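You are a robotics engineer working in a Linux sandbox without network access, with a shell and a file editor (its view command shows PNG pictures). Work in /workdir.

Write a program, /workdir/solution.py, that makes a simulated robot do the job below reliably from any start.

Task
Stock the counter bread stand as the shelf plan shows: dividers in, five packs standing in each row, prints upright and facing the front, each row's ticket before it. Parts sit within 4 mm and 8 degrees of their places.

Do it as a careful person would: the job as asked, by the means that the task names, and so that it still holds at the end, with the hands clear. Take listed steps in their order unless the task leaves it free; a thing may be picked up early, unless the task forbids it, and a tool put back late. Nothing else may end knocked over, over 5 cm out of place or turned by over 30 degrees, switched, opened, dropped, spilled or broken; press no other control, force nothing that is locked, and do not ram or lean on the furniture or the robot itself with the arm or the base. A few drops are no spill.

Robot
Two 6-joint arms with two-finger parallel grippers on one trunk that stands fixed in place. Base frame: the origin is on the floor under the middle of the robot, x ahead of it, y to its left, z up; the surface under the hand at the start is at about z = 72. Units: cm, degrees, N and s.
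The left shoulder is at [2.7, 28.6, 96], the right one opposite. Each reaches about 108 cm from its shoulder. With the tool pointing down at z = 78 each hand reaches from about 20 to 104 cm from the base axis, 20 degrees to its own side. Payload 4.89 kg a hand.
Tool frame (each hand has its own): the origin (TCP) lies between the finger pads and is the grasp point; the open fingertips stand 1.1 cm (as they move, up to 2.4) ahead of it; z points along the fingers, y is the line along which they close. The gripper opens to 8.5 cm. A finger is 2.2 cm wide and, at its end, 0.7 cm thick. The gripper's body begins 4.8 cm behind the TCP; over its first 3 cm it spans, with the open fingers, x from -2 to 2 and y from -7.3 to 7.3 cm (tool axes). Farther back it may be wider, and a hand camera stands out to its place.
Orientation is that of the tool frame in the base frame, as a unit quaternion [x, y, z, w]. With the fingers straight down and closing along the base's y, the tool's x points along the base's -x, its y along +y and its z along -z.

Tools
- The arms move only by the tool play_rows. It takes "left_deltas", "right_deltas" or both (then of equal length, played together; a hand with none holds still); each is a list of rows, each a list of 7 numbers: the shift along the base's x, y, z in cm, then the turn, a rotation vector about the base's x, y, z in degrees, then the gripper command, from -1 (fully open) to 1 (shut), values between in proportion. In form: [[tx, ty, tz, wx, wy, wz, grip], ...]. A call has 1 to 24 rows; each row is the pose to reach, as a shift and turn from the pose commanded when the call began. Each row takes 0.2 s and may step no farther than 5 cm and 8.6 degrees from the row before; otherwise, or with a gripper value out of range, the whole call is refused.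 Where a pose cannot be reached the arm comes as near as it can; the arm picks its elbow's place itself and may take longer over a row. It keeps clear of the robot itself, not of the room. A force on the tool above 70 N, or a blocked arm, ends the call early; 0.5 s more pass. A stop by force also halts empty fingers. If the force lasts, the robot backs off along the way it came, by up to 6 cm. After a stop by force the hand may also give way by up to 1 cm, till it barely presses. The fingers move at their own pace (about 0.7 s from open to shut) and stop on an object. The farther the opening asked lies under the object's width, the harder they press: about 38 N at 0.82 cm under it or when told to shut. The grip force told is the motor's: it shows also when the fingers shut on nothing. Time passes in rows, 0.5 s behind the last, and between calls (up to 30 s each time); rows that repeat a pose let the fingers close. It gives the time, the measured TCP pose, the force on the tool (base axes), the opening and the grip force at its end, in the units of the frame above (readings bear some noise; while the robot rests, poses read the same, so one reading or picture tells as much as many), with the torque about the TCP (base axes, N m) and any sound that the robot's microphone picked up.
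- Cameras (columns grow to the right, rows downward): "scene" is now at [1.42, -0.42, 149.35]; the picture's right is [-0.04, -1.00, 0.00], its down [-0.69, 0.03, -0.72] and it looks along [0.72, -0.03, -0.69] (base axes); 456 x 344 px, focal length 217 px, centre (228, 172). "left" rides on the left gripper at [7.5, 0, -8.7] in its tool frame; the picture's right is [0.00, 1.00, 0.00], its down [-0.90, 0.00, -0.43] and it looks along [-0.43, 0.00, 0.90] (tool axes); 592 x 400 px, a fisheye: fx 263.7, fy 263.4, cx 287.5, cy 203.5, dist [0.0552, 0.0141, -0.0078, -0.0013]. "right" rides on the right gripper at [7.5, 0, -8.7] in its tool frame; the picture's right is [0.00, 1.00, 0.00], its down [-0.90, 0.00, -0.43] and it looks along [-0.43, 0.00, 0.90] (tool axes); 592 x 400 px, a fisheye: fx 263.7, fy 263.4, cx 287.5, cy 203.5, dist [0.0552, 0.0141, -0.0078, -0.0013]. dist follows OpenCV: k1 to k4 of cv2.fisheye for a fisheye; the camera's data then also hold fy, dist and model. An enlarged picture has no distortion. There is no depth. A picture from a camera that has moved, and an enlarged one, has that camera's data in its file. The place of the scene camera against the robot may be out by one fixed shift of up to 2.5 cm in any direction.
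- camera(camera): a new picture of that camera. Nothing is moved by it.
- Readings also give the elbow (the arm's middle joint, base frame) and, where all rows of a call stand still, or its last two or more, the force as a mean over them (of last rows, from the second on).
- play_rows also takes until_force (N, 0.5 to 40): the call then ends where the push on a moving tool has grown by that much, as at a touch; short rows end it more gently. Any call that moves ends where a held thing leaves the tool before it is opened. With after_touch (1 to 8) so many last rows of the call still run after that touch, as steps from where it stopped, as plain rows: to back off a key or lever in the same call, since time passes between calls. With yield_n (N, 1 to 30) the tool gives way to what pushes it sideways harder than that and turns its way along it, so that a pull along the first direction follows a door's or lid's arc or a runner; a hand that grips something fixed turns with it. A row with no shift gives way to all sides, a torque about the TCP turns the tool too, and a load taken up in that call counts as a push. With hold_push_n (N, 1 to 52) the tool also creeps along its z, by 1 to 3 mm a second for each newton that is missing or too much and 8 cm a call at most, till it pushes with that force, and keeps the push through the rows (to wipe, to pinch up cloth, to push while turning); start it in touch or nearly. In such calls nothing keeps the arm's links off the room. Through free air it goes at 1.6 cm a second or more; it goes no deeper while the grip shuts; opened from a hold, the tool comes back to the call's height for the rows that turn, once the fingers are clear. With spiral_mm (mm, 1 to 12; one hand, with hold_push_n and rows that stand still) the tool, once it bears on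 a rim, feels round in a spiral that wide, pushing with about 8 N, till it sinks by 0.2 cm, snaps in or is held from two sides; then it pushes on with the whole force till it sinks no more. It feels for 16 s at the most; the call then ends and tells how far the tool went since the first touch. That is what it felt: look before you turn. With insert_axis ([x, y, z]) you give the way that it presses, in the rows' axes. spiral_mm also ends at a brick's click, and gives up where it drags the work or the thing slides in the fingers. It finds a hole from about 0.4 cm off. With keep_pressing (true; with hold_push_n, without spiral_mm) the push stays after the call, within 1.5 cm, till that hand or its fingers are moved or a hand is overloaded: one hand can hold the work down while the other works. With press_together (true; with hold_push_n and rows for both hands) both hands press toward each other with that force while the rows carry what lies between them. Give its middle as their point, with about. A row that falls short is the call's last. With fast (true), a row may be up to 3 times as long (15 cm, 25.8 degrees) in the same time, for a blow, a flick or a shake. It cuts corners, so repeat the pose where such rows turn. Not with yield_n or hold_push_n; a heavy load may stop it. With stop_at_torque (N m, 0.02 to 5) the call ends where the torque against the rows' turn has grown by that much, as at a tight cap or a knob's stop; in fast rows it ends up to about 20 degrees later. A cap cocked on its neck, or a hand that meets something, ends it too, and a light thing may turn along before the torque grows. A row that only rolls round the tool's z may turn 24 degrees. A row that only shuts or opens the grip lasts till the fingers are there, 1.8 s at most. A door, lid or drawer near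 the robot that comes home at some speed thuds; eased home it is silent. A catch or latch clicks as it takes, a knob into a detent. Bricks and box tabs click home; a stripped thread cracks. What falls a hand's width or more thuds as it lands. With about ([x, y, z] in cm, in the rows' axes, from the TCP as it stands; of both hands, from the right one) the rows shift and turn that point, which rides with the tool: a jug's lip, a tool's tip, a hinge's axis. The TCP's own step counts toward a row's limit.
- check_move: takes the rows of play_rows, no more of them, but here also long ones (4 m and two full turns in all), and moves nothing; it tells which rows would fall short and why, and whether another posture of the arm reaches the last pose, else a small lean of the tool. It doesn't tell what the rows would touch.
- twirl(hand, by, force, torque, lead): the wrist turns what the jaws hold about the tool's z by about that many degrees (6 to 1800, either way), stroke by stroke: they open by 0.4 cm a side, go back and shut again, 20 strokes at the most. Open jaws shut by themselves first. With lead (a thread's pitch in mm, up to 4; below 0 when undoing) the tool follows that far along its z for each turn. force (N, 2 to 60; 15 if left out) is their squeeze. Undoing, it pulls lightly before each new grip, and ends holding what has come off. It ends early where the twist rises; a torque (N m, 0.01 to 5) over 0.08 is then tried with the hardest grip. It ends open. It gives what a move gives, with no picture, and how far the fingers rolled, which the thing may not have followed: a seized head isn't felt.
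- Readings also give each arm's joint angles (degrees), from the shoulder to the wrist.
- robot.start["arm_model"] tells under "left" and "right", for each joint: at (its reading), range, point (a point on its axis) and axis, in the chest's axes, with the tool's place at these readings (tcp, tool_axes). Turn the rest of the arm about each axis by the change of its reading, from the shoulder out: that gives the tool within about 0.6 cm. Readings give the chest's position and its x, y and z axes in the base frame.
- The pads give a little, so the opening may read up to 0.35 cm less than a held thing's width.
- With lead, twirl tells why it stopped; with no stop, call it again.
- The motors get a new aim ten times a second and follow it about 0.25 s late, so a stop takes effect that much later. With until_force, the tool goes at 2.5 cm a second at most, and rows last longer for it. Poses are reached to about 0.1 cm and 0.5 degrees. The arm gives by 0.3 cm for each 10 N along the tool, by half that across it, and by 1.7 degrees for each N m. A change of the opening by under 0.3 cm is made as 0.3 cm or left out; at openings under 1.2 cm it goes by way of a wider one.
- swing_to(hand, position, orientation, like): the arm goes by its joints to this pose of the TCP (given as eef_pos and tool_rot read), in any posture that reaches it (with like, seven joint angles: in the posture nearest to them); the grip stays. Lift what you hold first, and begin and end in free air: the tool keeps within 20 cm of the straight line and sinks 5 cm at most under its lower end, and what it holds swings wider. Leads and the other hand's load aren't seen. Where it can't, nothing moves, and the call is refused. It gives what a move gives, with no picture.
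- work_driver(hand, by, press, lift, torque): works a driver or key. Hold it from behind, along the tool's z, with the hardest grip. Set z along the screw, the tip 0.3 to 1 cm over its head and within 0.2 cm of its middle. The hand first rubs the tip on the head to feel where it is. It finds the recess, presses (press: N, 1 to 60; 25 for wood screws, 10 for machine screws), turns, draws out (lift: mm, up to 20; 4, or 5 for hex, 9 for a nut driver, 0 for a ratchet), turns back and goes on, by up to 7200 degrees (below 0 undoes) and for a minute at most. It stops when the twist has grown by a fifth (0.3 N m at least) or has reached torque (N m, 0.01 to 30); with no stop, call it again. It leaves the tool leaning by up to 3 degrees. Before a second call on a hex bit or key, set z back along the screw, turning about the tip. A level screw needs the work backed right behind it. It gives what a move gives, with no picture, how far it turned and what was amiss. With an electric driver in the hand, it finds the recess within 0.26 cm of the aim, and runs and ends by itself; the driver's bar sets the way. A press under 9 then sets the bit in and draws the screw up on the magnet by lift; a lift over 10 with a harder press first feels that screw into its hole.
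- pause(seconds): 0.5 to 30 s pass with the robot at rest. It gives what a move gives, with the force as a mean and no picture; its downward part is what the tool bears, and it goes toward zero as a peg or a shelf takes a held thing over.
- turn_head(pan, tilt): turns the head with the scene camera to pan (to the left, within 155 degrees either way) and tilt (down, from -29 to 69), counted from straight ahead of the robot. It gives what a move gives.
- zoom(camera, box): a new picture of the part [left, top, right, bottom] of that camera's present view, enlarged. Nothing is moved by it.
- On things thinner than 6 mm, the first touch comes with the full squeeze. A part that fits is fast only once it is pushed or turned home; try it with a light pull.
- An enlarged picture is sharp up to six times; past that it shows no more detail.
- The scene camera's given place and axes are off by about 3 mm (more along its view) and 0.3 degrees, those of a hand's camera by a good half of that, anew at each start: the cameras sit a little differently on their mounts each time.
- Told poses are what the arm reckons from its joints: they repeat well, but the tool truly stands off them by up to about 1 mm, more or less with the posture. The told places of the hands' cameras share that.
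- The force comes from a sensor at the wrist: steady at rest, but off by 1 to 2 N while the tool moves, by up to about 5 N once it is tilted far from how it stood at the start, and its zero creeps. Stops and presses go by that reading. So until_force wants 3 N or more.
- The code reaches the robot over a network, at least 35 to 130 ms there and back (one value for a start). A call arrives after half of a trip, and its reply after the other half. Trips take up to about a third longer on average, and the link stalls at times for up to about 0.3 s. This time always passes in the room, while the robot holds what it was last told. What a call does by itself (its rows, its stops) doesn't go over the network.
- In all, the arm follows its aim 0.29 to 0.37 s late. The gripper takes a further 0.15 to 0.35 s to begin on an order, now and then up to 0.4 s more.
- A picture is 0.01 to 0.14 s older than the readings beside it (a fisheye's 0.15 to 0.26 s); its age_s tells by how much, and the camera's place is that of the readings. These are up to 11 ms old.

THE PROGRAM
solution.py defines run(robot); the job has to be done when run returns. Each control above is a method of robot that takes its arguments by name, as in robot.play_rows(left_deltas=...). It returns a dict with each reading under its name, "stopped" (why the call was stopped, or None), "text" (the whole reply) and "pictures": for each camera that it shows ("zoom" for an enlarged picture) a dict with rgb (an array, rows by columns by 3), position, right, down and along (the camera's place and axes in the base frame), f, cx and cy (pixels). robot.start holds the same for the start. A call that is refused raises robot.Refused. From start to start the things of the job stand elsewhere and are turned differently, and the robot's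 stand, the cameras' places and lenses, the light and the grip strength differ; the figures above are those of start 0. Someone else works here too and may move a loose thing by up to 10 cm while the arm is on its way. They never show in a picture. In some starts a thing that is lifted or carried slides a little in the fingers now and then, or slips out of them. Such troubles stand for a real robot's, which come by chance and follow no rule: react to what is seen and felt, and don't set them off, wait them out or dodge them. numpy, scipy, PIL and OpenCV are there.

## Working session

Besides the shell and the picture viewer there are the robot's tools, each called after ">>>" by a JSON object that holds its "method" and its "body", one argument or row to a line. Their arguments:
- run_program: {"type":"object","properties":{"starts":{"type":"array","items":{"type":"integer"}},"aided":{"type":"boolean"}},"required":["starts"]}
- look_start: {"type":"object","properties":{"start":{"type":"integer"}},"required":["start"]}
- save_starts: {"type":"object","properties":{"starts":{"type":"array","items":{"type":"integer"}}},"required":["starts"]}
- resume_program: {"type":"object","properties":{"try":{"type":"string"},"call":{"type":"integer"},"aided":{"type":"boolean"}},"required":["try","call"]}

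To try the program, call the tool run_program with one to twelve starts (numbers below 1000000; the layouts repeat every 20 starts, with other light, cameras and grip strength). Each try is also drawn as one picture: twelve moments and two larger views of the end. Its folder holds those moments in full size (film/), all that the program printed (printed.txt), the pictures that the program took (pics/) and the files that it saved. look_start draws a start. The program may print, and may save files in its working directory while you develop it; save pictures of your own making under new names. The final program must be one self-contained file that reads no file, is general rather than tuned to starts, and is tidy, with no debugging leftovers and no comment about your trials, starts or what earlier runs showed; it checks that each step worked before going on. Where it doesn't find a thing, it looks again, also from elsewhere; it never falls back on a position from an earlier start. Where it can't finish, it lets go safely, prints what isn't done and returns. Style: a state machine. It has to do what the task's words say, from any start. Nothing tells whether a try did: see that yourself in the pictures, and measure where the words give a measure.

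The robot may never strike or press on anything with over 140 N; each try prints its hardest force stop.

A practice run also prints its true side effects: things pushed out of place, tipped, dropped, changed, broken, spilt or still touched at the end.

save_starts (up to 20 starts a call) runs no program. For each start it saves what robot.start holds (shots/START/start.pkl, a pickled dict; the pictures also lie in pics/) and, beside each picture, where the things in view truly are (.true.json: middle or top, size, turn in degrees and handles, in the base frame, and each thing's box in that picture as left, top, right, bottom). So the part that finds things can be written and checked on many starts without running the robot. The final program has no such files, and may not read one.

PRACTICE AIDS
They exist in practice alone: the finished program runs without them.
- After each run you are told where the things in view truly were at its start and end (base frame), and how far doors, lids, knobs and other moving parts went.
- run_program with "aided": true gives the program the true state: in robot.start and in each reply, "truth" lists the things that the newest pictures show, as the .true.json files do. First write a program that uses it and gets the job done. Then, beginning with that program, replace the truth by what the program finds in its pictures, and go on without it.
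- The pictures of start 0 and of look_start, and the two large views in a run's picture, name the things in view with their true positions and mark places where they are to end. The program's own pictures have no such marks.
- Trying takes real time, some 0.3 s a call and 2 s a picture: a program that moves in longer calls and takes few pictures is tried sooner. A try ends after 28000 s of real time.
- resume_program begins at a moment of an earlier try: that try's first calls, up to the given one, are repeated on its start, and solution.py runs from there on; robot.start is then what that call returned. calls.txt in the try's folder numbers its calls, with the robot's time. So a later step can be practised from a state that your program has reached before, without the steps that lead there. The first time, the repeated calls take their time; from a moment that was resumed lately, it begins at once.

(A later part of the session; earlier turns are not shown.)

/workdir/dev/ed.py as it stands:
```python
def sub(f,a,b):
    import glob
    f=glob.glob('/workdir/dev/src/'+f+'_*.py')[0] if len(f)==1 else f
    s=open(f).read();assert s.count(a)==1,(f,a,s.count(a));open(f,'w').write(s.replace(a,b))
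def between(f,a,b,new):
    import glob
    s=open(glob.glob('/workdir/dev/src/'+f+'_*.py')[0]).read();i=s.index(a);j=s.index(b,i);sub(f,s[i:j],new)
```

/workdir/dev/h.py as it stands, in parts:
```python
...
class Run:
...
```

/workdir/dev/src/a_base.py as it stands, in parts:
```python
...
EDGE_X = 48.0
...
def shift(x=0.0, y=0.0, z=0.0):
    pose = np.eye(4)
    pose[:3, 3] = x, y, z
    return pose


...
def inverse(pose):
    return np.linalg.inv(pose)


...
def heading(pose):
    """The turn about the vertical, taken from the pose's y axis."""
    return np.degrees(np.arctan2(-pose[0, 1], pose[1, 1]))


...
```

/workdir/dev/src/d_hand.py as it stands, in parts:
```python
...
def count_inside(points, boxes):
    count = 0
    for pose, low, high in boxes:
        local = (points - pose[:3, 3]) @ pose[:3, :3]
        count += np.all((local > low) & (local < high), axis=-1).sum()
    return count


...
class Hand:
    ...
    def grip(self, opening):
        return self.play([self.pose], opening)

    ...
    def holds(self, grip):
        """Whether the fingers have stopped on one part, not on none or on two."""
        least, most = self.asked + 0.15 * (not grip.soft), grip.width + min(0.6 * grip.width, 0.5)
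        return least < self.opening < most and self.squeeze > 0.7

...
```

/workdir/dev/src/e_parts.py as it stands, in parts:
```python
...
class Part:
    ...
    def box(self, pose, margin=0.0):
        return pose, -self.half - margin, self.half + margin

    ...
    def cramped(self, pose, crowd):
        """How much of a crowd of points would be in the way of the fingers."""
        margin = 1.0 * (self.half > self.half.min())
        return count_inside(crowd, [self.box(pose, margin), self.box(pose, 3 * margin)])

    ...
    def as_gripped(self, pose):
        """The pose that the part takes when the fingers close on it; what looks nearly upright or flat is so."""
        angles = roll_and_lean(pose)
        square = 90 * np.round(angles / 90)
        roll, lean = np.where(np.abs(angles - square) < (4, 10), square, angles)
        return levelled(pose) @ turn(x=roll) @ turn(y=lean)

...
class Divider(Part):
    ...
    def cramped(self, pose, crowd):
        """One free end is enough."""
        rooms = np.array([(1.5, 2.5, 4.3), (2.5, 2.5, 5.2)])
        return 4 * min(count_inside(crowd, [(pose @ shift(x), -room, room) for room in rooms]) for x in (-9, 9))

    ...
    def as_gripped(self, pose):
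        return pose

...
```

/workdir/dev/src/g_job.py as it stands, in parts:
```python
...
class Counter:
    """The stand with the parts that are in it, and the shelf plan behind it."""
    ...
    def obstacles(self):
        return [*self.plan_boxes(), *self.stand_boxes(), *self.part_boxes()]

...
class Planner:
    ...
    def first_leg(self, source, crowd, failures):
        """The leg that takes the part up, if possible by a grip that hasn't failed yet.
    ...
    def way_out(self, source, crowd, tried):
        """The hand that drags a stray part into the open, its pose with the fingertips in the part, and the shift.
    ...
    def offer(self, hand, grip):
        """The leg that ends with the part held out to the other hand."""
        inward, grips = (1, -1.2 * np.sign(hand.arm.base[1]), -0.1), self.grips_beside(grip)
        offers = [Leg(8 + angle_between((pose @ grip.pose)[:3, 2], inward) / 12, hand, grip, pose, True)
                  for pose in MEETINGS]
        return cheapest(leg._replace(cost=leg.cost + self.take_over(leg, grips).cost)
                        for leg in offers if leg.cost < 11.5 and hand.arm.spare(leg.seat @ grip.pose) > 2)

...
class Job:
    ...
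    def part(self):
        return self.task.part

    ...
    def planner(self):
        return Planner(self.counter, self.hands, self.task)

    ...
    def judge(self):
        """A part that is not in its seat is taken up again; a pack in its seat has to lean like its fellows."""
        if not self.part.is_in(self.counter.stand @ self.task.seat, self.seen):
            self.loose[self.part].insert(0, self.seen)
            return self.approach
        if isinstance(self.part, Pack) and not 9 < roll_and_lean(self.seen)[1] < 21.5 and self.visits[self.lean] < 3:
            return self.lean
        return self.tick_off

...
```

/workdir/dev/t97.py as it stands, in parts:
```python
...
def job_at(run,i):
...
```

>>> {"method": "run_program", "body": {
  "starts": [2,3,4,5,8,9,10,12],
  "aided": true
}}

```text
start 2: the program ran to its end; ended at 1738 s after 635 calls; force stops 0; side effects: none; picture: runs/055_start2/film.png
truly, at the start (base frame, cm): counter bread stand middle [71.9, 0.8, 76.0], turned -93.0 degrees; row divider middle [71.8, -44.5, 75.3], turned -78.0 degrees; row divider middle [72.5, -48.0, 75.3], turned -78.0 degrees; fresh soft roll pack middle [59.1, -28.6, 75.7], turned -96.0 degrees; fresh soft roll pack middle [64.3, -29.1, 75.7], turned -95.0 degrees; fresh soft roll pack middle [69.5, -29.5, 75.7], turned -95.0 degrees; fresh soft roll pack middle [74.6, -30.0, 75.7], turned -96.0 degrees; fresh soft roll pack middle [79.7, -30.4, 75.7], turned -96.0 degrees; soft roll ticket middle [89.2, -46.0, 75.0], turned -92.0 degrees; fresh milk roll pack middle [73.2, 46.4, 75.7], turned -102.0 degrees; fresh milk roll pack middle [78.3, 45.4, 75.7], turned -102.0 degrees; fresh milk roll pack middle [83.4, 44.3, 75.7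], turned -102.0 degrees; fresh milk roll pack middle [88.5, 43.3, 75.7], turned -102.0 degrees; fresh milk roll pack middle [93.5, 42.3, 75.7], turned -103.0 degrees; milk roll ticket middle [89.7, -30.8, 75.0], turned -92.0 degrees; fresh bean roll pack middle [70.7, 34.2, 75.7], turned -102.0 degrees
truly, at the end (base frame, cm): counter bread stand middle [71.9, 0.8, 76.0], turned -93.0 degrees; row divider middle [74.1, 7.0, 76.9], turned -93.0 degrees; row divider middle [71.8, -5.6, 78.1], turned -93.0 degrees; fresh soft roll pack middle [81.3, 12.8, 77.7], turned -94.0 degrees; fresh soft roll pack middle [72.1, -0.8, 76.1], turned 162.0 degrees; fresh soft roll pack middle [69.3, -29.5, 75.7], turned -96.0 degrees; fresh soft roll pack middle [74.5, -30.0, 75.7], turned -96.0 degrees; fresh soft roll pack middle [79.5, -30.4, 75.7], turned -96.0 degrees; soft roll ticket middle [89.2, -46.0, 75.0], turned -92.0 degrees; fresh milk roll pack middle [80.5, 0.3, 77.7], turned -93.0 degrees; fresh milk roll pack middle [77.2, 45.6, 75.7], turned -101.0 degrees; fresh milk roll pack middle [83.0, 44.4, 75.7], turned -103.0 degrees; fresh milk roll pack middle [88.1, 43.3, 75.7], turned -103.0 degrees; fresh milk roll pack middle [93.1, 42.3, 75.7], turned -103.0 degrees; milk roll ticket middle [89.7, -30.8, 75.0], turned -92.0 degrees; fresh bean roll pack middle [79.9, -12.3, 77.7], turned -94.0 degrees
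Trouble: the step 'approach' does not succeed.
Trouble: the step 'approach' does not succeed.
Trouble: the step 'carry' does not succeed.
Not done: green pack, green pack, green pack, green pack, pink pack, pink pack, pink pack, blue pack, blue pack, blue pack, blue pack.

start 3: the program ran to its end; ended at 1870 s after 761 calls; force stops 0; side effects: row bean roll broken; picture: runs/055_start3/film.png
truly, at the start (base frame, cm): counter bread stand middle [82.2, 1.1, 76.0], turned 170.0 degrees; row divider middle [79.6, -39.9, 75.3], turned -81.0 degrees; row divider middle [80.1, -43.4, 75.3], turned -81.0 degrees; fresh soft roll pack middle [67.1, -25.4, 75.7], turned -87.0 degrees; fresh soft roll pack middle [72.3, -25.1, 75.7], turned -87.0 degrees; fresh soft roll pack middle [77.4, -24.8, 75.7], turned -87.0 degrees; fresh soft roll pack middle [82.6, -24.4, 75.7], turned -87.0 degrees; fresh soft roll pack middle [87.7, -24.1, 75.7], turned -87.0 degrees; soft roll ticket middle [98.0, -35.5, 75.0], turned -123.0 degrees; fresh milk roll pack middle [73.0, 43.0, 75.7], turned -91.0 degrees; fresh milk roll pack middle [78.2, 42.9, 75.7], turned -92.0 degrees; fresh milk roll pack middle [83.4, 42.8, 75.7], turned -91.0 degrees; fresh milk roll pack middle [88.6, 42.7, 75.7], turned -91.0 degrees; fresh milk roll pack middle [93.7, 42.6, 75.7], turned -92.0 degrees; milk roll ticket middle [106.3, -22.7, 75.0], turned -123.0 degrees; fresh bean roll pack middle [72.7, 30.5, 75.7], turned -91.0 degrees
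truly, at the end (base frame, cm): counter bread stand middle [82.2, 1.1, 76.0], turned 170.0 degrees; row divider middle [88.1, -1.9, 76.9], turned -10.0 degrees; row divider middle [75.6, 0.3, 76.9], turned 170.0 degrees; fresh soft roll pack middle [93.3, -9.6, 77.5], turned 172.0 degrees; fresh soft roll pack middle [93.9, -6.1, 77.7], turned 170.0 degrees; fresh soft roll pack middle [94.5, -2.6, 77.7], turned 170.0 degrees; fresh soft roll pack middle [95.2, 0.9, 77.7], turned 170.0 degrees; fresh soft roll pack middle [95.8, 4.5, 77.7], turned 170.0 degrees; soft roll ticket middle [98.0, -35.5, 75.0], turned -123.0 degrees; fresh milk roll pack middle [80.8, -7.4, 77.7], turned 170.0 degrees; fresh milk roll pack middle [81.5, -3.9, 77.7], turned 172.0 degrees; fresh milk roll pack middle [82.1, -0.3, 77.7], turned 172.0 degrees; fresh milk roll pack middle [96.0, 17.7, 73.7], turned -176.0 degrees; fresh milk roll pack middle [82.9, 3.2, 77.7], turned 172.0 degrees; milk roll ticket middle [106.3, -22.7, 75.0], turned -123.0 degrees; fresh bean roll pack middle [68.4, -5.4, 77.7], turned 170.0 degrees
Trouble: no hand can bring the blue pack to its place.
Not done: green pack, blue pack.

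start 4: the program ran to its end; ended at 1680 s after 697 calls; force stops 0; side effects: none; picture: runs/055_start4/film.png
truly, at the start (base frame, cm): counter bread stand middle [78.3, -0.5, 76.0], turned -171.0 degrees; row divider middle [71.1, -39.1, 75.3], turned -118.0 degrees; row divider middle [69.4, -42.3, 75.3], turned -118.0 degrees; fresh soft roll pack middle [60.6, -24.9, 75.7], turned -90.0 degrees; fresh soft roll pack middle [65.8, -24.8, 75.7], turned -90.0 degrees; fresh soft roll pack middle [71.0, -24.7, 75.7], turned -90.0 degrees; fresh soft roll pack middle [76.2, -24.7, 75.7], turned -90.0 degrees; fresh soft roll pack middle [81.3, -24.6, 75.7], turned -90.0 degrees; soft roll ticket middle [95.4, -38.7, 75.0], turned -86.0 degrees; fresh milk roll pack middle [71.6, 41.9, 75.7], turned -82.0 degrees; fresh milk roll pack middle [76.8, 42.7, 75.7], turned -82.0 degrees; fresh milk roll pack middle [81.9, 43.4, 75.7], turned -82.0 degrees; fresh milk roll pack middle [87.0, 44.2, 75.7], turned -82.0 degrees; fresh milk roll pack middle [92.1, 44.9, 75.7], turned -83.0 degrees; milk roll ticket middle [94.3, -23.6, 75.0], turned -86.0 degrees; fresh bean roll pack middle [73.4, 29.5, 75.7], turned -82.0 degrees
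truly, at the end (base frame, cm): counter bread stand middle [78.3, -0.5, 76.0], turned -171.0 degrees; row divider middle [84.8, -1.4, 76.9], turned -171.0 degrees; row divider middle [72.3, -3.3, 76.9], turned -171.0 degrees; fresh soft roll pack middle [92.2, -7.0, 77.7], turned -171.0 degrees; fresh soft roll pack middle [91.8, -3.5, 77.7], turned -171.0 degrees; fresh soft roll pack middle [91.1, 0.1, 77.6], turned -172.0 degrees; fresh soft roll pack middle [90.5, 3.6, 77.7], turned -172.0 degrees; fresh soft roll pack middle [89.9, 7.2, 77.7], turned -171.0 degrees; soft roll ticket middle [95.4, -38.7, 75.0], turned -86.0 degrees; fresh milk roll pack middle [79.5, -9.1, 77.7], turned -171.0 degrees; fresh milk roll pack middle [79.1, -5.5, 77.7], turned -170.0 degrees; fresh milk roll pack middle [78.3, -2.0, 77.7], turned -171.0 degrees; fresh milk roll pack middle [78.0, 1.7, 77.7], turned -170.0 degrees; fresh milk roll pack middle [77.5, 5.3, 77.7], turned -169.0 degrees; milk roll ticket middle [94.3, -23.6, 75.0], turned -86.0 degrees; fresh bean roll pack middle [67.2, -11.1, 77.7], turned -171.0 degrees
The stand is stocked.

start 5: the program ran to its end; ended at 1781 s after 688 calls; force stops 0; side effects: none; picture: runs/055_start5/film.png
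truly, at the start (base frame, cm): counter bread stand middle [69.8, -16.0, 76.0], turned -89.0 degrees; row divider middle [68.3, -59.9, 75.3], turned -97.0 degrees; row divider middle [67.8, -63.5, 75.3], turned -97.0 degrees; fresh soft roll pack middle [57.2, -45.5, 75.7], turned -89.0 degrees; fresh soft roll pack middle [62.4, -45.4, 75.7], turned -89.0 degrees; fresh soft roll pack middle [67.6, -45.3, 75.7], turned -89.0 degrees; fresh soft roll pack middle [72.8, -45.2, 75.7], turned -89.0 degrees; fresh soft roll pack middle [77.9, -45.1, 75.7], turned -90.0 degrees; soft roll ticket middle [91.4, -56.3, 75.0], turned -117.0 degrees; fresh milk roll pack middle [58.0, 25.9, 75.7], turned -67.0 degrees; fresh milk roll pack middle [62.8, 28.0, 75.7], turned -67.0 degrees; fresh milk roll pack middle [67.6, 30.0, 75.7], turned -67.0 degrees; fresh milk roll pack middle [72.4, 32.1, 75.7], turned -67.0 degrees; fresh milk roll pack middle [77.1, 34.1, 75.7], turned -68.0 degrees; milk roll ticket middle [98.3, -42.8, 75.0], turned -117.0 degrees; fresh bean roll pack middle [62.9, 14.4, 75.7], turned -67.0 degrees
truly, at the end (base frame, cm): counter bread stand middle [69.9, -16.1, 76.0], turned -89.0 degrees; row divider middle [71.6, -9.8, 76.9], turned -89.0 degrees; row divider middle [71.8, -22.4, 76.9], turned -88.0 degrees; fresh soft roll pack middle [78.3, -3.3, 77.7], turned -89.0 degrees; fresh soft roll pack middle [74.7, -3.6, 77.7], turned -88.0 degrees; fresh soft roll pack middle [71.1, -3.6, 77.7], turned -88.0 degrees; fresh soft roll pack middle [67.5, -3.7, 77.7], turned -88.0 degrees; fresh soft roll pack middle [63.8, -3.8, 77.7], turned -86.0 degrees; soft roll ticket middle [91.4, -56.3, 75.0], turned -117.0 degrees; fresh milk roll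 pack middle [78.6, -15.8, 77.7], turned -89.0 degrees; fresh milk roll pack middle [75.0, -15.9, 77.7], turned -88.0 degrees; fresh milk roll pack middle [71.4, -16.0, 77.7], turned -88.0 degrees; fresh milk roll pack middle [67.9, -16.1, 77.7], turned -87.0 degrees; fresh milk roll pack middle [64.3, -16.3, 77.7], turned -88.0 degrees; milk roll ticket middle [98.3, -42.8, 75.0], turned -117.0 degrees; fresh bean roll pack middle [78.9, -28.4, 77.7], turned -89.0 degrees
Trouble: the step 'approach' does not succeed.
Not done: pink pack, pink pack, pink pack.

start 8: the program ran to its end; ended at 1521 s after 639 calls; force stops 0; side effects: none; picture: runs/055_start8/film.png
truly, at the start (base frame, cm): counter bread stand middle [71.2, 1.5, 76.0], turned -87.0 degrees; row divider middle [72.1, -42.3, 75.3], turned -95.0 degrees; row divider middle [71.8, -45.8, 75.3], turned -95.0 degrees; fresh soft roll pack middle [59.4, -28.4, 75.7], turned -98.0 degrees; fresh soft roll pack middle [64.5, -29.0, 75.7], turned -97.0 degrees; fresh soft roll pack middle [69.7, -29.7, 75.7], turned -97.0 degrees; fresh soft roll pack middle [74.8, -30.3, 75.7], turned -98.0 degrees; fresh soft roll pack middle [79.9, -30.9, 75.7], turned -98.0 degrees; soft roll ticket middle [90.6, -35.7, 75.0], turned -89.0 degrees; fresh milk roll pack middle [62.7, 42.6, 75.7], turned -72.0 degrees; fresh milk roll pack middle [67.6, 44.2, 75.7], turned -72.0 degrees; fresh milk roll pack middle [72.5, 45.8, 75.7], turned -72.0 degrees; fresh milk roll pack middle [77.5, 47.5, 75.7], turned -72.0 degrees; fresh milk roll pack middle [82.3, 49.1, 75.7], turned -72.0 degrees; milk roll ticket middle [90.2, -20.5, 75.0], turned -89.0 degrees; fresh bean roll pack middle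 [66.6, 30.7, 75.7], turned -72.0 degrees
truly, at the end (base frame, cm): counter bread stand middle [71.2, 1.5, 76.0], turned -87.0 degrees; row divider middle [72.7, 7.9, 76.9], turned -87.0 degrees; row divider middle [73.4, -4.7, 76.9], turned -87.0 degrees; fresh soft roll pack middle [79.2, 14.4, 77.7], turned -87.0 degrees; fresh soft roll pack middle [75.6, 14.3, 77.7], turned -86.0 degrees; fresh soft roll pack middle [72.0, 14.0, 77.7], turned -86.0 degrees; fresh soft roll pack middle [68.4, 13.9, 77.7], turned -86.0 degrees; fresh soft roll pack middle [64.8, 13.7, 77.7], turned -86.0 degrees; soft roll ticket middle [90.6, -35.7, 75.0], turned -89.0 degrees; fresh milk roll pack middle [79.8, 1.9, 77.6], turned -85.0 degrees; fresh milk roll pack middle [76.2, 1.9, 77.7], turned -87.0 degrees; fresh milk roll pack middle [72.6, 1.6, 77.7], turned -86.0 degrees; fresh milk roll pack middle [69.0, 1.4, 77.7], turned -85.0 degrees; fresh milk roll pack middle [65.4, 1.2, 77.7], turned -85.0 degrees; milk roll ticket middle [90.2, -20.5, 75.0], turned -89.0 degrees; fresh bean roll pack middle [80.6, -10.7, 77.7], turned -87.0 degrees
The stand is stocked.

start 9: the program ran to its end; ended at 1917 s after 709 calls; force stops 0; side effects: none; picture: runs/055_start9/film.png
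truly, at the start (base frame, cm): counter bread stand middle [71.9, -9.7, 76.0], turned -97.0 degrees; row divider middle [64.6, -49.4, 75.3], turned -100.0 degrees; row divider middle [63.9, -52.9, 75.3], turned -100.0 degrees; fresh soft roll pack middle [52.5, -39.0, 75.7], turned -91.0 degrees; fresh soft roll pack middle [57.7, -39.1, 75.7], turned -91.0 degrees; fresh soft roll pack middle [62.9, -39.2, 75.7], turned -91.0 degrees; fresh soft roll pack middle [68.1, -39.2, 75.7], turned -91.0 degrees; fresh soft roll pack middle [73.2, -39.3, 75.7], turned -92.0 degrees; soft roll ticket middle [92.3, -51.2, 75.0], turned -71.0 degrees; fresh milk roll pack middle [63.7, 32.5, 75.7], turned -81.0 degrees; fresh milk roll pack middle [68.8, 33.3, 75.7], turned -81.0 degrees; fresh milk roll pack middle [73.9, 34.1, 75.7], turned -81.0 degrees; fresh milk roll pack middle [79.1, 34.9, 75.7], turned -81.0 degrees; fresh milk roll pack middle [84.1, 35.8, 75.7], turned -82.0 degrees; milk roll ticket middle [87.3, -36.9, 75.0], turned -71.0 degrees; fresh bean roll pack middle [65.6, 20.1, 75.7], turned -81.0 degrees
truly, at the end (base frame, cm): counter bread stand middle [71.9, -9.7, 76.0], turned -97.0 degrees; row divider middle [74.6, -3.7, 76.9], turned -97.0 degrees; row divider middle [71.6, -16.9, 78.1], turned -93.0 degrees; fresh soft roll pack middle [82.2, 1.6, 77.7], turned -97.0 degrees; fresh soft roll pack middle [69.5, -6.6, 76.1], turned -7.0 degrees; fresh soft roll pack middle [62.6, -39.1, 75.7], turned -92.0 degrees; fresh soft roll pack middle [67.8, -39.2, 75.7], turned -92.0 degrees; fresh soft roll pack middle [72.9, -39.3, 75.7], turned -92.0 degrees; soft roll ticket middle [92.3, -51.2, 75.0], turned -71.0 degrees; fresh milk roll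 pack middle [80.6, -10.8, 77.7], turned -98.0 degrees; fresh milk roll pack middle [77.0, -10.4, 77.7], turned -98.0 degrees; fresh milk roll pack middle [74.4, -9.9, 80.3], turned -103.0 degrees; fresh milk roll pack middle [78.2, 34.8, 75.7], turned -82.0 degrees; fresh milk roll pack middle [83.2, 35.6, 75.7], turned -82.0 degrees; milk roll ticket middle [87.3, -36.9, 75.0], turned -71.0 degrees; fresh bean roll pack middle [78.9, -23.4, 77.7], turned -97.0 degrees
Trouble: the step 'approach' does not succeed.
Trouble: the step 'approach' does not succeed.
Trouble: the step 'carry' does not succeed.
Not done: green pack, green pack, green pack, green pack, pink pack, pink pack, pink pack, pink pack, blue pack, blue pack, blue pack.

start 10: the program ran to its end; ended at 1271 s after 556 calls; force stops 0; side effects: none; picture: runs/055_start10/film.png
truly, at the start (base frame, cm): counter bread stand middle [70.6, -14.0, 76.0], turned -96.0 degrees; row divider middle [66.6, -53.9, 75.3], turned -89.0 degrees; row divider middle [66.7, -57.5, 75.3], turned -89.0 degrees; fresh soft roll pack middle [53.5, -43.8, 75.7], turned -90.0 degrees; fresh soft roll pack middle [58.7, -43.8, 75.7], turned -90.0 degrees; fresh soft roll pack middle [63.9, -43.8, 75.7], turned -90.0 degrees; fresh soft roll pack middle [69.1, -43.8, 75.7], turned -90.0 degrees; fresh soft roll pack middle [74.2, -43.8, 75.7], turned -91.0 degrees; soft roll ticket middle [81.4, -58.9, 75.0], turned -93.0 degrees; fresh milk roll pack middle [60.1, 27.3, 75.7], turned -72.0 degrees; fresh milk roll pack middle [65.1, 28.9, 75.7], turned -72.0 degrees; fresh milk roll pack middle [70.0, 30.5, 75.7], turned -72.0 degrees; fresh milk roll pack middle [75.0, 32.1, 75.7],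 turned -72.0 degrees; fresh milk roll pack middle [79.8, 33.7, 75.7], turned -73.0 degrees; milk roll ticket middle [82.1, -43.7, 75.0], turned -93.0 degrees; fresh bean roll pack middle [64.0, 15.4, 75.7], turned -72.0 degrees
truly, at the end (base frame, cm): counter bread stand middle [70.6, -14.0, 76.0], turned -96.0 degrees; row divider middle [73.2, -8.0, 76.9], turned -96.0 degrees; row divider middle [71.9, -20.5, 76.9], turned -96.0 degrees; fresh soft roll pack middle [80.7, -2.4, 77.7], turned -96.0 degrees; fresh soft roll pack middle [77.1, -2.0, 77.7], turned -96.0 degrees; fresh soft roll pack middle [73.6, -1.6, 77.7], turned -96.0 degrees; fresh soft roll pack middle [70.0, -1.1, 77.7], turned -96.0 degrees; fresh soft roll pack middle [66.4, -0.9, 77.7], turned -96.0 degrees; soft roll ticket middle [81.4, -58.9, 75.0], turned -93.0 degrees; fresh milk roll pack middle [79.3, -15.0, 77.7], turned -96.0 degrees; fresh milk roll pack middle [75.7, -14.5, 77.7], turned -95.0 degrees; fresh milk roll pack middle [72.1, -14.0, 77.7], turned -95.0 degrees; fresh milk roll pack middle [68.5, -13.8, 77.7], turned -95.0 degrees; fresh milk roll pack middle [65.0, -13.3, 77.7], turned -94.0 degrees; milk roll ticket middle [82.1, -43.7, 75.0], turned -93.0 degrees; fresh bean roll pack middle [77.9, -27.7, 77.7], turned -97.0 degrees
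The stand is stocked.

start 12: the program ran to its end; ended at 2042 s after 830 calls; force stops 0; side effects: none; picture: runs/055_start12/film.png
truly, at the start (base frame, cm): counter bread stand middle [76.5, 1.0, 76.0], turned -90.0 degrees; row divider middle [71.3, -41.3, 75.3], turned -108.0 degrees; row divider middle [70.2, -44.8, 75.3], turned -108.0 degrees; fresh soft roll pack middle [58.0, -26.3, 75.7], turned -96.0 degrees; fresh soft roll pack middle [63.2, -26.9, 75.7], turned -96.0 degrees; fresh soft roll pack middle [68.4, -27.4, 75.7], turned -96.0 degrees; fresh soft roll pack middle [73.5, -27.9, 75.7], turned -96.0 degrees; fresh soft roll pack middle [78.6, -28.4, 75.7], turned -97.0 degrees; soft roll ticket middle [86.6, -42.1, 75.0], turned -96.0 degrees; fresh milk roll pack middle [65.0, 42.2, 75.7], turned -72.0 degrees; fresh milk roll pack middle [69.9, 43.8, 75.7], turned -72.0 degrees; fresh milk roll pack middle [74.9, 45.4, 75.7], turned -72.0 degrees; fresh milk roll pack middle [79.8, 47.1, 75.7], turned -72.0 degrees; fresh milk roll pack middle [84.6, 48.7, 75.7], turned -72.0 degrees; milk roll ticket middle [88.2, -27.0, 75.0], turned -96.0 degrees; fresh bean roll pack middle [68.9, 30.3, 75.7], turned -72.0 degrees
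truly, at the end (base frame, cm): counter bread stand middle [76.9, 1.1, 76.0], turned -91.0 degrees; row divider middle [78.9, 7.4, 76.9], turned -91.0 degrees; row divider middle [78.7, -5.2, 76.9], turned -91.0 degrees; fresh soft roll pack middle [85.8, 13.7, 77.7], turned -91.0 degrees; fresh soft roll pack middle [82.2, 13.5, 77.7], turned -91.0 degrees; fresh soft roll pack middle [78.3, 13.8, 77.5], turned -89.0 degrees; fresh soft roll pack middle [74.5, 13.5, 77.7], turned -89.0 degrees; fresh soft roll pack middle [71.0, 13.6, 77.7], turned -91.0 degrees; soft roll ticket middle [86.6, -42.1, 75.0], turned -96.0 degrees; fresh milk roll pack middle [85.6, 1.0, 77.7], turned -91.0 degrees; fresh milk roll pack middle [82.0, 1.1, 77.7], turned -91.0 degrees; fresh milk roll pack middle [72.3, 1.1, 76.2], turned -88.0 degrees; fresh milk roll pack middle [79.0, 46.8, 75.7], turned -73.0 degrees; fresh milk roll pack middle [83.8, 48.4, 75.7], turned -73.0 degrees; milk roll ticket middle [88.2, -27.0, 75.0], turned -96.0 degrees; fresh bean roll pack middle [85.4, -11.6, 77.7], turned -91.0 degrees
Trouble: the step 'approach' does not succeed.
Not done: blue pack, blue pack, blue pack.
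```

```bash
cd /workdir/dev; cat > ep.py <<'E'
# ep.py RUN [maxlen]: one line for each episode from 'lost' to tick_off / give_up
import sys,re,subprocess
n=int(sys.argv[2]) if len(sys.argv)>2 else 330
for run in re.split(r'(?m)^(?=\d{3}_start)',subprocess.run(['python','/workdir/dev/k.py',sys.argv[1]],capture_output=True,text=True).stdout)[1:]:
    for m in re.finditer(r'lost@.*?(tick_off|give_up)',run.replace('\n',' ')):
        s=m[0]
        for a,b in((r'<leg (.)\w+ (\d+) \S+ \S+ (\d+)[^>]*>',r'\1\2/\3'),(r'grasp <seize (\S+) (\S+) (\d+)[^>]*>',r'[\1 \2 \3]'),(r'<seize (\S+) (\S+) (\d+)[^>]*>',r'[\2 \3]'),(r'drag <drag \S+ \S+ \[ ?(\S+) +(\S+) ?\][^>]*>',lambda m:'D(%.0f,%.0f)'%(float(m[1]),float(m[2]))),
                   (r'(align|verify|lean|check_offer) \{[^}]*\}',lambda m:m[1][0].upper()),(r'approach@\d+|trace|carry|insert|<THUD call>',''),(r'\{(v\d+) (\d+)\.\d',r'{\1 \2'),(r' t\d+\}','}'),(r'take_over','TO'),(r' +',' ')): s=re.sub(a,b,s)
        print(run.split()[0][9:],'OK' if m[1]=='tick_off' else 'FAIL',s[:n if m[1]=='give_up' else n//2])
E
python ep.py '055_start*' 520
```

```text
10 OK lost@190 {v37 43 (-5,-6,11) r4,-0 y0 e0.3} r0/0 [0.0 3.48 5] A V L L tick_off
10 OK lost@237 {v46 71 (0,-13,4) r-2,-84 y114 e0.1} l37/2 [0.42 6.64 4] C C TO [3.52 6] A revise <revised 1.7 3.77 [ 8.78 -12.6> V L tick_off
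10 OK lost@401 {v76 36 (3,0,4) r-0,-85 y-2 e0.2} l41/0 [0.0 6.49 3] C TO [3.52 5] A V L tick_off
12 OK lost@119 {v21 94 (4,0,4) r-0,-93 y-3 e0.1} r32/0 [0.0 6.55 6] C TO [3.53 4] A V L tick_off
12 OK lost@295 {v52 69 (-3,0,5) r1,-117 y37} D(2,-2) {v55 91 (-0,-1,4) r-2,-85 y70} D(3,1) {v58 88 (2,-0,4) r-3,-84 y71} D(-3,1) {v61 90 (-0,1,4) r-2,-85 y70} r32/12 [0.91 6.64 5] C TO [3.47 5] A V L tick_off
12 FAIL lost@538 {v94 52 (-2,-0,5) r10,110 y-28 e0.2} D(-12,-0) {v97 70 (-5,0,4) r0,87 y-1 e0.3} {v100 65 (-6,0,4) r-1,89 y-0 e0.2} D(-3,0) {v103 70 (-5,0,4) r-0,87 y-2 e0.2} D(-3,0) {v106 66 (-6,0,4) r-1,88 y-1 e0.2} r20/8 [0.0 6.84 14] lost@614 {v109 69 (-5,0,4) r-2,87 y-4 e0.3} r20/17 [0.0 6.88 14] lost@641 {v112 66 (-5,0,4) r-0,84 y-0 e0.4} r20/17 [0.0 6.84 13] lost@666 {v115 70 (-5,0,4) r-2,88 y-3 e0.2} r20/15 [0.0 6.88 13] lost@693 {v118 67 (-4,0,4) r-1,85 y-0 e0.4} r20/28 [0.0 6.88 14] lost@724 {v121 65 (-4,0,4) r-3
2 FAIL lost@123 {v24 81 (-4,3,5) r-5,-93 y-90 e0.5} {v27 79 (-4,3,5) r-7,-90 y-92 e0.4} D(1,-3) {v30 104 (-2,1,4) r-0,-90 y-88 e0.2} D(3,-2) {v33 100 (1,-0,4) r0,-90 y-88 e0.2} D(-3,-1) {v36 104 (-2,-2,4) r-1,-91 y-88 e0.2} r37/17 [0.0 6.89 4] lost@194 {v39 84 (-2,-2,4) r-2,-92 y-94 e0.3} r37/17 [0.0 7.08 7] lost@221 {v42 89 (-3,-0,4) r-2,-97 y-108 e0.4} r37/5 grasp {v45 84 (-3,-0,4) r-2,-96 y-109 e0.3} D(2,2) {v48 86 (-1,1,4) r-2,-91 y-108 e0.3} r32/19 grasp {v51 90 (-1,1,4) r-2,-90 y-107 e0.3} D(3,0) {v54 99 (2,2,4) r-2
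2 FAIL lost@360 {v73 87 (-2,-12,5) r7,105 y-114} r20/2 [0.48 6.64 3] lost@379 {v76 88 (-2,-11,4) r2,93 y-105} D(-3,-1) {v79 90 (-2,-11,4) r2,98 y-97} D(-3,1) {v82 89 (-3,-11,4) r3,95 y-94} D(-3,0) {v85 89 (-3,-11,4) r5,90 y-89} l25/45 grasp {v88 92 (-3,-11,4) r1,97 y-85} D(-1,-3) {v91 91 (-3,-12,4) r3,97 y-94} r29/39 grasp {v94 93 (-3,-12,4) r-1,85 y-98} D(-2,-2) {v97 93 (-3,-13,4) r3,96 y-93} r25/9 grasp {v100 93 (-3,-13,4) r-0,86 y-97} D(-3,1) {v103 93 (-3,-13,4) r6,92 y-91} l29/5 grasp {v106 94 (-3,-13,4) r-1,84 y-98} 
3 OK lost@125 {v24 74 (0,-12,4) r-2,-87 y-6 e0.3} {v27 95 (-0,-12,4) r-2,-91 y-6 e0.3} r37/0 [0.0 6.19 2] C TO [3.47 5] A V L L L tick_off
3 OK lost@415 {v75 53 (-19,6,2) r-3,-88 y-153} {v78 92 (-19,6,2) r-4,-85 y-152} D(3,-1) {v81 93 (-19,9,2) r-4,-86 y-152} l37/0 [0.0 6.36 0] {v84 89 (-19,9,2) r-5,-90 y-150} l41/0 [0.0 6.05 2] C TO [3.47 5] A V L tick_off
3 OK lost@667 {v119 52 (-19,2,2) r-2,-80 y13 e0.2} {v122 58 (-19,2,2) r-2,-83 y14 e0.2} D(3,-1) {v125 61 (-18,5,2) r-2,-84 y14 e0.2} D(3,-1) {v128 68 (-18,8,2) r-2,-84 y15 e0.1} D(3,0) {v131 66 (-19,11,2) r-2,-84 y14 e0.1} l9/0 {v132 1 (-43,4,4) r-0,16 y97 e0.1} [0
4 OK lost@140 {v27 87 (4,-0,4) r-3,-87 y4 e0.3} l32/0 [0.0 6.31 2] C TO [3.48 6] A V l12/0 {v33 1 (-7,-13,6) r-0,-0 y1 e0.3} [0.0 3.48 5] A V L tick_off
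4 OK lost@313 {v55 4 (33,-18,7) r2,-167 y-120} find l0/0 {v59 1 (-30,-1,4) r0,-0 y91 e0.1} [0.0 3.48 4] A V L tick_off
4 OK lost@365 {v66 89 (0,-12,4) r-3,-85 y0} D(-0,3) {v69 91 (-3,-12,4) r-3,-85 y-0} r37/0 [0.0 6.48 5] C TO [3.53 4] A V L tick_off
4 OK lost@568 {v100 59 (-6,-2,5) r20,-79 y96 e0.2} D(3,1) {v103 62 (-4,0,5) r11,-89 y64 e0.1} D(-2,2) {v106 52 (-6,-1,5) r19,-85 y77 e0.1} r37/1 [0.0 6.65 5] C TO [3.43 6] A V L tick_off
5 OK lost@181 {v35 68 (-18,-3,2) r6,-89 y-86 e0.2} {v38 84 (-18,-3,2) r8,-87 y-86 e0.1} r41/0 [0.0 6.61 6] C TO [3.57 5] A V L tick_off
5 FAIL lost@297 {v57 72 (-5,-12,4) r0,-84 y-0} drag <drag 14.21 12.0 [ 0.03 -3.> {v60 78 (-4,-13,4) r-4,-86 y3} D(-0,3) {v63 70 (-4,-12,4) r-1,-85 y-0} D(-0,3) {v66 66 (-4,-12,5) r-0,-85 y-1} l37/16 grasp {v69 73 (-4,-12,4) r1,-88 y-1} D(-0,-3) {v72 76 (-4,-13,4) r-5,-88 y2} l41/16 grasp {v75 83 (-4,-13,4) r-3,-86 y2} D(-3,-0) {v78 80 (-5,-13,4) r-3,-87 y-0} r32/11 [0.0 7.16 16] lost@418 {v81 83 (-5,-13,4) r-3,-87 y3} r32/12 [0.0 7.19 18] lost@443 {v84 78 (-5,-13,4) r-1,-87 y3} l37/11 [0.0 7.19 12] lost@469 {v87 71 (-5,-1
5 OK lost@610 {v111 40 (-19,-2,2) r-4,-89 y121 e0.1} {v114 43 (-19,-2,2) r0,-89 y127 e0.3} r37/0 [0.0 6.47 4] C TO [3.51 4] A V L L tick_off
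8 OK lost@161 {v31 66 (-5,-12,4) r-0,-91 y1 e0.2} {v34 89 (-5,-12,4) r-0,-94 y1 e0.2} D(3,0) {v37 86 (-2,-12,4) r1,-90 y1 e0.2} r37/0 [0.0 6.55 4] C TO [3.51 5] A V L tick_off
8 OK lost@316 {v60 84 (-3,-2,5) r6,-83 y96} D(2,2) {v63 80 (-1,0,4) r-4,-83 y92} D(3,-1) {v66 94 (2,-1,4) r-3,-84 y92} D(-3,-0) {v69 96 (-1,-1,4) r-4,-83 y92} l32/12 [0.51 6.73 3] C TO [3.44 6] A V L tick_off
8 OK lost@502 {v94 69 (2,0,4) r-0,94 y6 e0.3} D(-3,-0) {v97 79 (-1,0,4) r-1,89 y3 e0.3} r20/1 [0.0 6.33 4] C TO [3.4 6] A V L tick_off
9 FAIL lost@119 {v24 97 (4,2,4) r-0,83 y81 e0.4} D(-3,-1) {v27 104 (1,1,4) r-0,87 y83 e0.4} D(-3,-1) {v30 107 (-2,-1,4) r0,88 y83 e0.4} drag <drag 13.26 8.33 [ 2.14 -2.1> {v33 101 (1,-2,4) r0,91 y85 e0.3} r20/16 [0.0 7.06 4] lost@187 {v36 89 (1,-3,4) r-5,91 y86 e0.4} {v39 94 (1,-2,4) r-0,105 y85 e0.2} r20/20 [0.26 7.25 18] lost@223 {v42 97 (0,-0,4) r1,92 y83 e0.3} {v45 107 (0,-0,4) r0,86 y82 e0.4} r20/10 grasp {v48 104 (0,-0,4) r0,88 y81 e0.4} D(3,-1) {v51 105 (3,-1,4) r0,87 y81 e0.4} r22/10 grasp {v54 102 (3,-1,4) r-0,86
9 FAIL lost@348 {v72 51 (4,-1,5) r-21,-78 y-82} {v75 71 (4,-1,5) r-21,-80 y-82} l32/3 grasp {v78 70 (4,-1,5) r-20,-79 y-82} D(-3,1) {v81 73 (4,-3,5) r-6,-80 y-90} D(-2,2) {v84 75 (3,-3,4) r-2,-80 y-84} l34/0 grasp {v87 77 (3,-3,4) r-0,-77 y-82} D(-3,1) {v90 74 (1,-3,4) r-3,-88 y-84} l32/0 grasp {v93 64 (1,-3,4) r-4,-85 y-86} l34/0 grasp {v96 71 (1,-3,4) r-4,-84 y-86} D(-1,3) {v99 74 (1,-3,4) r-3,-92 y-88} r37/0 grasp {v102 73 (1,-3,4) r-5,-91 y-91} D(-2,2) {v105 73 (-1,-3,4) r-4,-92 y-90} l32/0 grasp {v108 70 (-0,-3,4) r-
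9 FAIL lost@580 {v122 27 (2,-1,8) r-2,20 y-6 e0.3} r0/13 grasp {v125 21 (2,-1,8) r-5,21 y-5 e0.1} r2/10 grasp {v128 23 (2,-1,8) r-6,19 y-5 e0.2} r4/6 grasp {v131 21 (2,-1,9) r-7,22 y-4 e0.2} r6/9 [0.0 3.47 4] A back_out A back_out A back_out A back_out A back_out A back_out A revise <revised 2.11 3.69 [1.48 0. 5.7> back_out A back_out A back_out A back_out A back_out give_up
```

```bash
cd /workdir/dev; cp -r src bak/src055
PYTHONPATH=. python - <<'E'
from ed import sub,between
sub('g','''        self.hands, self.obstacles = hands, counter.obstacles()
''','''        self.hands, self.obstacles = hands, counter.obstacles()
        self.offer = functools.cache(self.offer)
''')
sub('a','import itertools\n','import functools\nimport itertools\n')
sub('g','''            if crowd is None:
                legs.append(leg)''','''            if crowd is None or leg.cost == np.inf:
                legs.append(leg)''')
between('g','''            for distance in (3, 6, 9, 12) if holds else ():''','''        return min(ways, key''','''            for distance in (1, 2, 3, 5, 8, 12) if holds else ():
                way, (hand, grip) = shift(*(distance * spot[:3, 0])), min(holds, key=holds.get)
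                moved = part.as_gripped(way @ source)
                bumps += count_inside(crowd, [part.box(moved)]) / 40 + count_inside(walls, [part.box(moved)]) / 10
                bumps += 5 * sum(np.linalg.norm(moved[:3, 3] - other) < 1 for other in tried)
                leg = self.first_leg(moved, crowd, collections.Counter())
                cost = min(leg.cost + leg.touches / 2, 35) + part.cramped(moved, crowd) / 150
                cost += holds[hand, grip] + distance / 2 + bumps + max(EDGE_X + 7 - moved[0, 3], 0)
                ways.append((cost, hand, spot @ grip.pose, way))
''')
E
cat > t99.py <<'E'
__name__='x';exec(open('/workdir/dev/t97.py').read())
def one(a):
    run,i=a;job,V=job_at(run,i);S=job.counter.stand;pl=job.planner();l0=pl.first_leg(job.seen,job.crowd,job.failures);t=time.time()
    h,tool,w=pl.way_out(job.seen,job.crowd,[]);t=time.time()-t;l=pl.first_leg(w@job.seen,job.crowd,job.failures);P=inverse(S)@job.seen
    print(run,i,job.part.name,P[:3,3].round(1),round(heading(P)),'now %.0f/%.0f'%(l0.cost,l0.touches),'->',(S[:3,:3].T@w[:3,3])[:2].round(1),'%.0f/%.0f'%(l.cost,l.touches),'%.0fs'%t,flush=True)
one((sys.argv[1],int(sys.argv[2])))
E
nproc; echo 054_start1 19 055_start12 52 055_start12 55 055_start12 94 055_start12 100 055_start2 27 055_start2 30 055_start2 36 055_start2 76 055_start3 122 055_start3 131 055_start5 57 055_start8 34 055_start8 63 055_start9 24 055_start9 33 054_start4 108 054_start4 121 | xargs -n2 -P4 python t99.py; python - <<'E'
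exec(open('/workdir/dev/h.py').read())
R=Run('055_start3');st=''
for e in R.ev:
    if e[0]=='state': st=e[1]
    if e[0]=='call' and 'left_opening' in e[3] and 330<e[1]<560:
        r=e[3]
        for s in('left','right'):
            if (r[s+'_grasp_force']>7.5 and r[s+'_opening']>1) or np.linalg.norm(r[s+'_wrist_force'])>6: print(e[1],st,s,r[s+'_opening'],r[s+'_grasp_force'],r[s+'_wrist_force'])
E
```

```text
2
054_start1 19 green pack [ 5.  12.3  4.2] 3 now inf/0 -> [-1.  -0.1] 17/1 13s
055_start12 94 blue pack [-1.8 -0.1  5.2] -28 now inf/0 -> [-5.  -0.2] 11/0 15s
055_start12 55 pink pack [-0.4 -0.9  4.1] 70 now 17/23 -> [-0.7 -1.9] 13/2 22s
055_start12 52 pink pack [-2.6  0.1  4.9] 37 now 16/19 -> [ 0.6 -0.8] 15/18 51s
055_start2 27 green pack [-3.5  2.7  4.7] -92 now 14/13 -> [ 0.9 -1.8] 13/0 33s
055_start12 100 blue pack [-5.5  0.2  4.2] 0 now 12/6 -> [ 2. -0.] 12/1 38s
055_start3 122 blue pack [-18.9   2.2   1.6] 14 now inf/0 -> [0.8 2.9] inf/0 4s
055_start2 30 green pack [-2.1  0.7  4.2] -87 now 14/12 -> [2.  0.1] 14/12 37s
055_start3 131 blue pack [-18.6  10.8   1.7] 14 now inf/0 -> [-0.2  1. ] inf/0 2s
055_start2 76 pink pack [ -2.2 -11.2   3.8] -105 now 17/30 -> [-0.7 -0.7] 15/19 22s
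055_start2 36 green pack [-1.8 -2.   4.2] -88 now 15/18 -> [ 0. -1.] 13/2 35s
055_start5 57 pink pack [ -4.7 -12.3   4.4] 0 now 14/12 -> [ 0.9 -0.5] 14/13 24s
055_start8 34 green pack [ -5.  -12.5   4.3] 1 now 14/12 -> [3.  0.1] 11/0 28s
054_start4 108 blue ticket [20.7 19.4  0.3] -33 now 14/0 -> [-0.9 -0.4] 14/0 3s
055_start8 63 pink pack [-0.6  0.1  4.2] 92 now inf/0 -> [ 0.5 -0.9] 15/21 25s
055_start9 24 green pack [4.  1.7 4.4] 81 now 15/17 -> [-1.2 -1.6] 13/9 18s
055_start9 33 green pack [ 0.8 -2.3  4.4] 85 now 14/17 -> [0.1 1. ] 14/9 20s
054_start4 121 pink ticket [24.6  9.1  1.4] -156 now 13/0 -> [-1.8 -2.4] 10/1 12s
344 grasp right 3.47 8.5 [-1.7, -0.6, 1.9]
346 grasp right 3.37 31.6 [-0.3, -0.8, -0.2]
```

```bash
cd /workdir; ls; ls dev dev/src dev/bak | head -150; cat dev/b.sh; wc -l dev/src/*
```

```text
dev
pics
runs
shots
solution.py
start0
dev:
all.png
b.sh
bak
c.py
dump.py
e.sh
e1.py
e10.py
e11.py
e12.py
e13.py
e14.py
e15.py
e2.py
e3.py
e4.py
e5.py
e6.py
e7.py
e8.py
e9.py
ed.py
ends.py
ep.py
f.sh
g.py
h.py
k.py
kin.py
last.py
lib0.py
m.png
mk.sh
mont.py
p.py
q.py
r.sh
s.py
seq.py
slips.py
src
summ.py
t1.py
t10.py
t11.py
t12.py
t13.py
t14.py
t15.py
t16.py
t17.py
t18.py
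t19.py
t2.py
t20.py
t21.py
t22.py
t23.py
t24.py
t25.py
t26.py
t27.py
t28.py
t29.py
t3.py
t30.py
t31.py
t32.py
t33.py
t34.py
t35.py
t36.py
t37.py
t38.py
t39.py
t4.py
t40.py
t41.py
t42.py
t43.py
t44.py
t45.py
t46.py
t47.py
t48.py
t49.py
t5.py
t50.py
t51.py
t52.py
t53.py
t54.py
t55.py
t56.py
t57.py
t58.py
t59.py
t6.py
t60.py
t61.py
t62.py
t63.py
t64.py
t65.py
t66.py
t67.py
t68.py
t69.py
t7.py
t70.py
t71.py
t72.py
t73.py
t74.py
t75.py
t8.py
t80.py
t81.py
t82.py
t83.py
t84.py
t9.py
t90.py
t91.py
t92.py
t93.py
t94.py
t95.py
t96.py
t97.py
t98.py
t99.py
tri.py
v.py
w.py
x1.py
x10.py
x11.py
x12.py
x13.py
x2.py
x3.py
x4.py
x5.py
x6.py
x7.py
x8.py
x9.py
#!/bin/bash
cd /workdir/dev
if [ "$1" = final ]; then cat src/*.py | grep -v '^ *note(' > ../solution.py; else cat src/*.py z_log.py "$@" > ../solution.py; fi
python -m pyflakes ../solution.py 2>/dev/null; python -c "import ast;ast.parse(open('/workdir/solution.py').read())"; wc -l ../solution.py
    93 dev/src/a_base.py
   153 dev/src/b_shapes.py
   327 dev/src/c_vision.py
   245 dev/src/d_hand.py
   309 dev/src/e_parts.py
    94 dev/src/f_cameras.py
   790 dev/src/g_job.py
  2011 total
```

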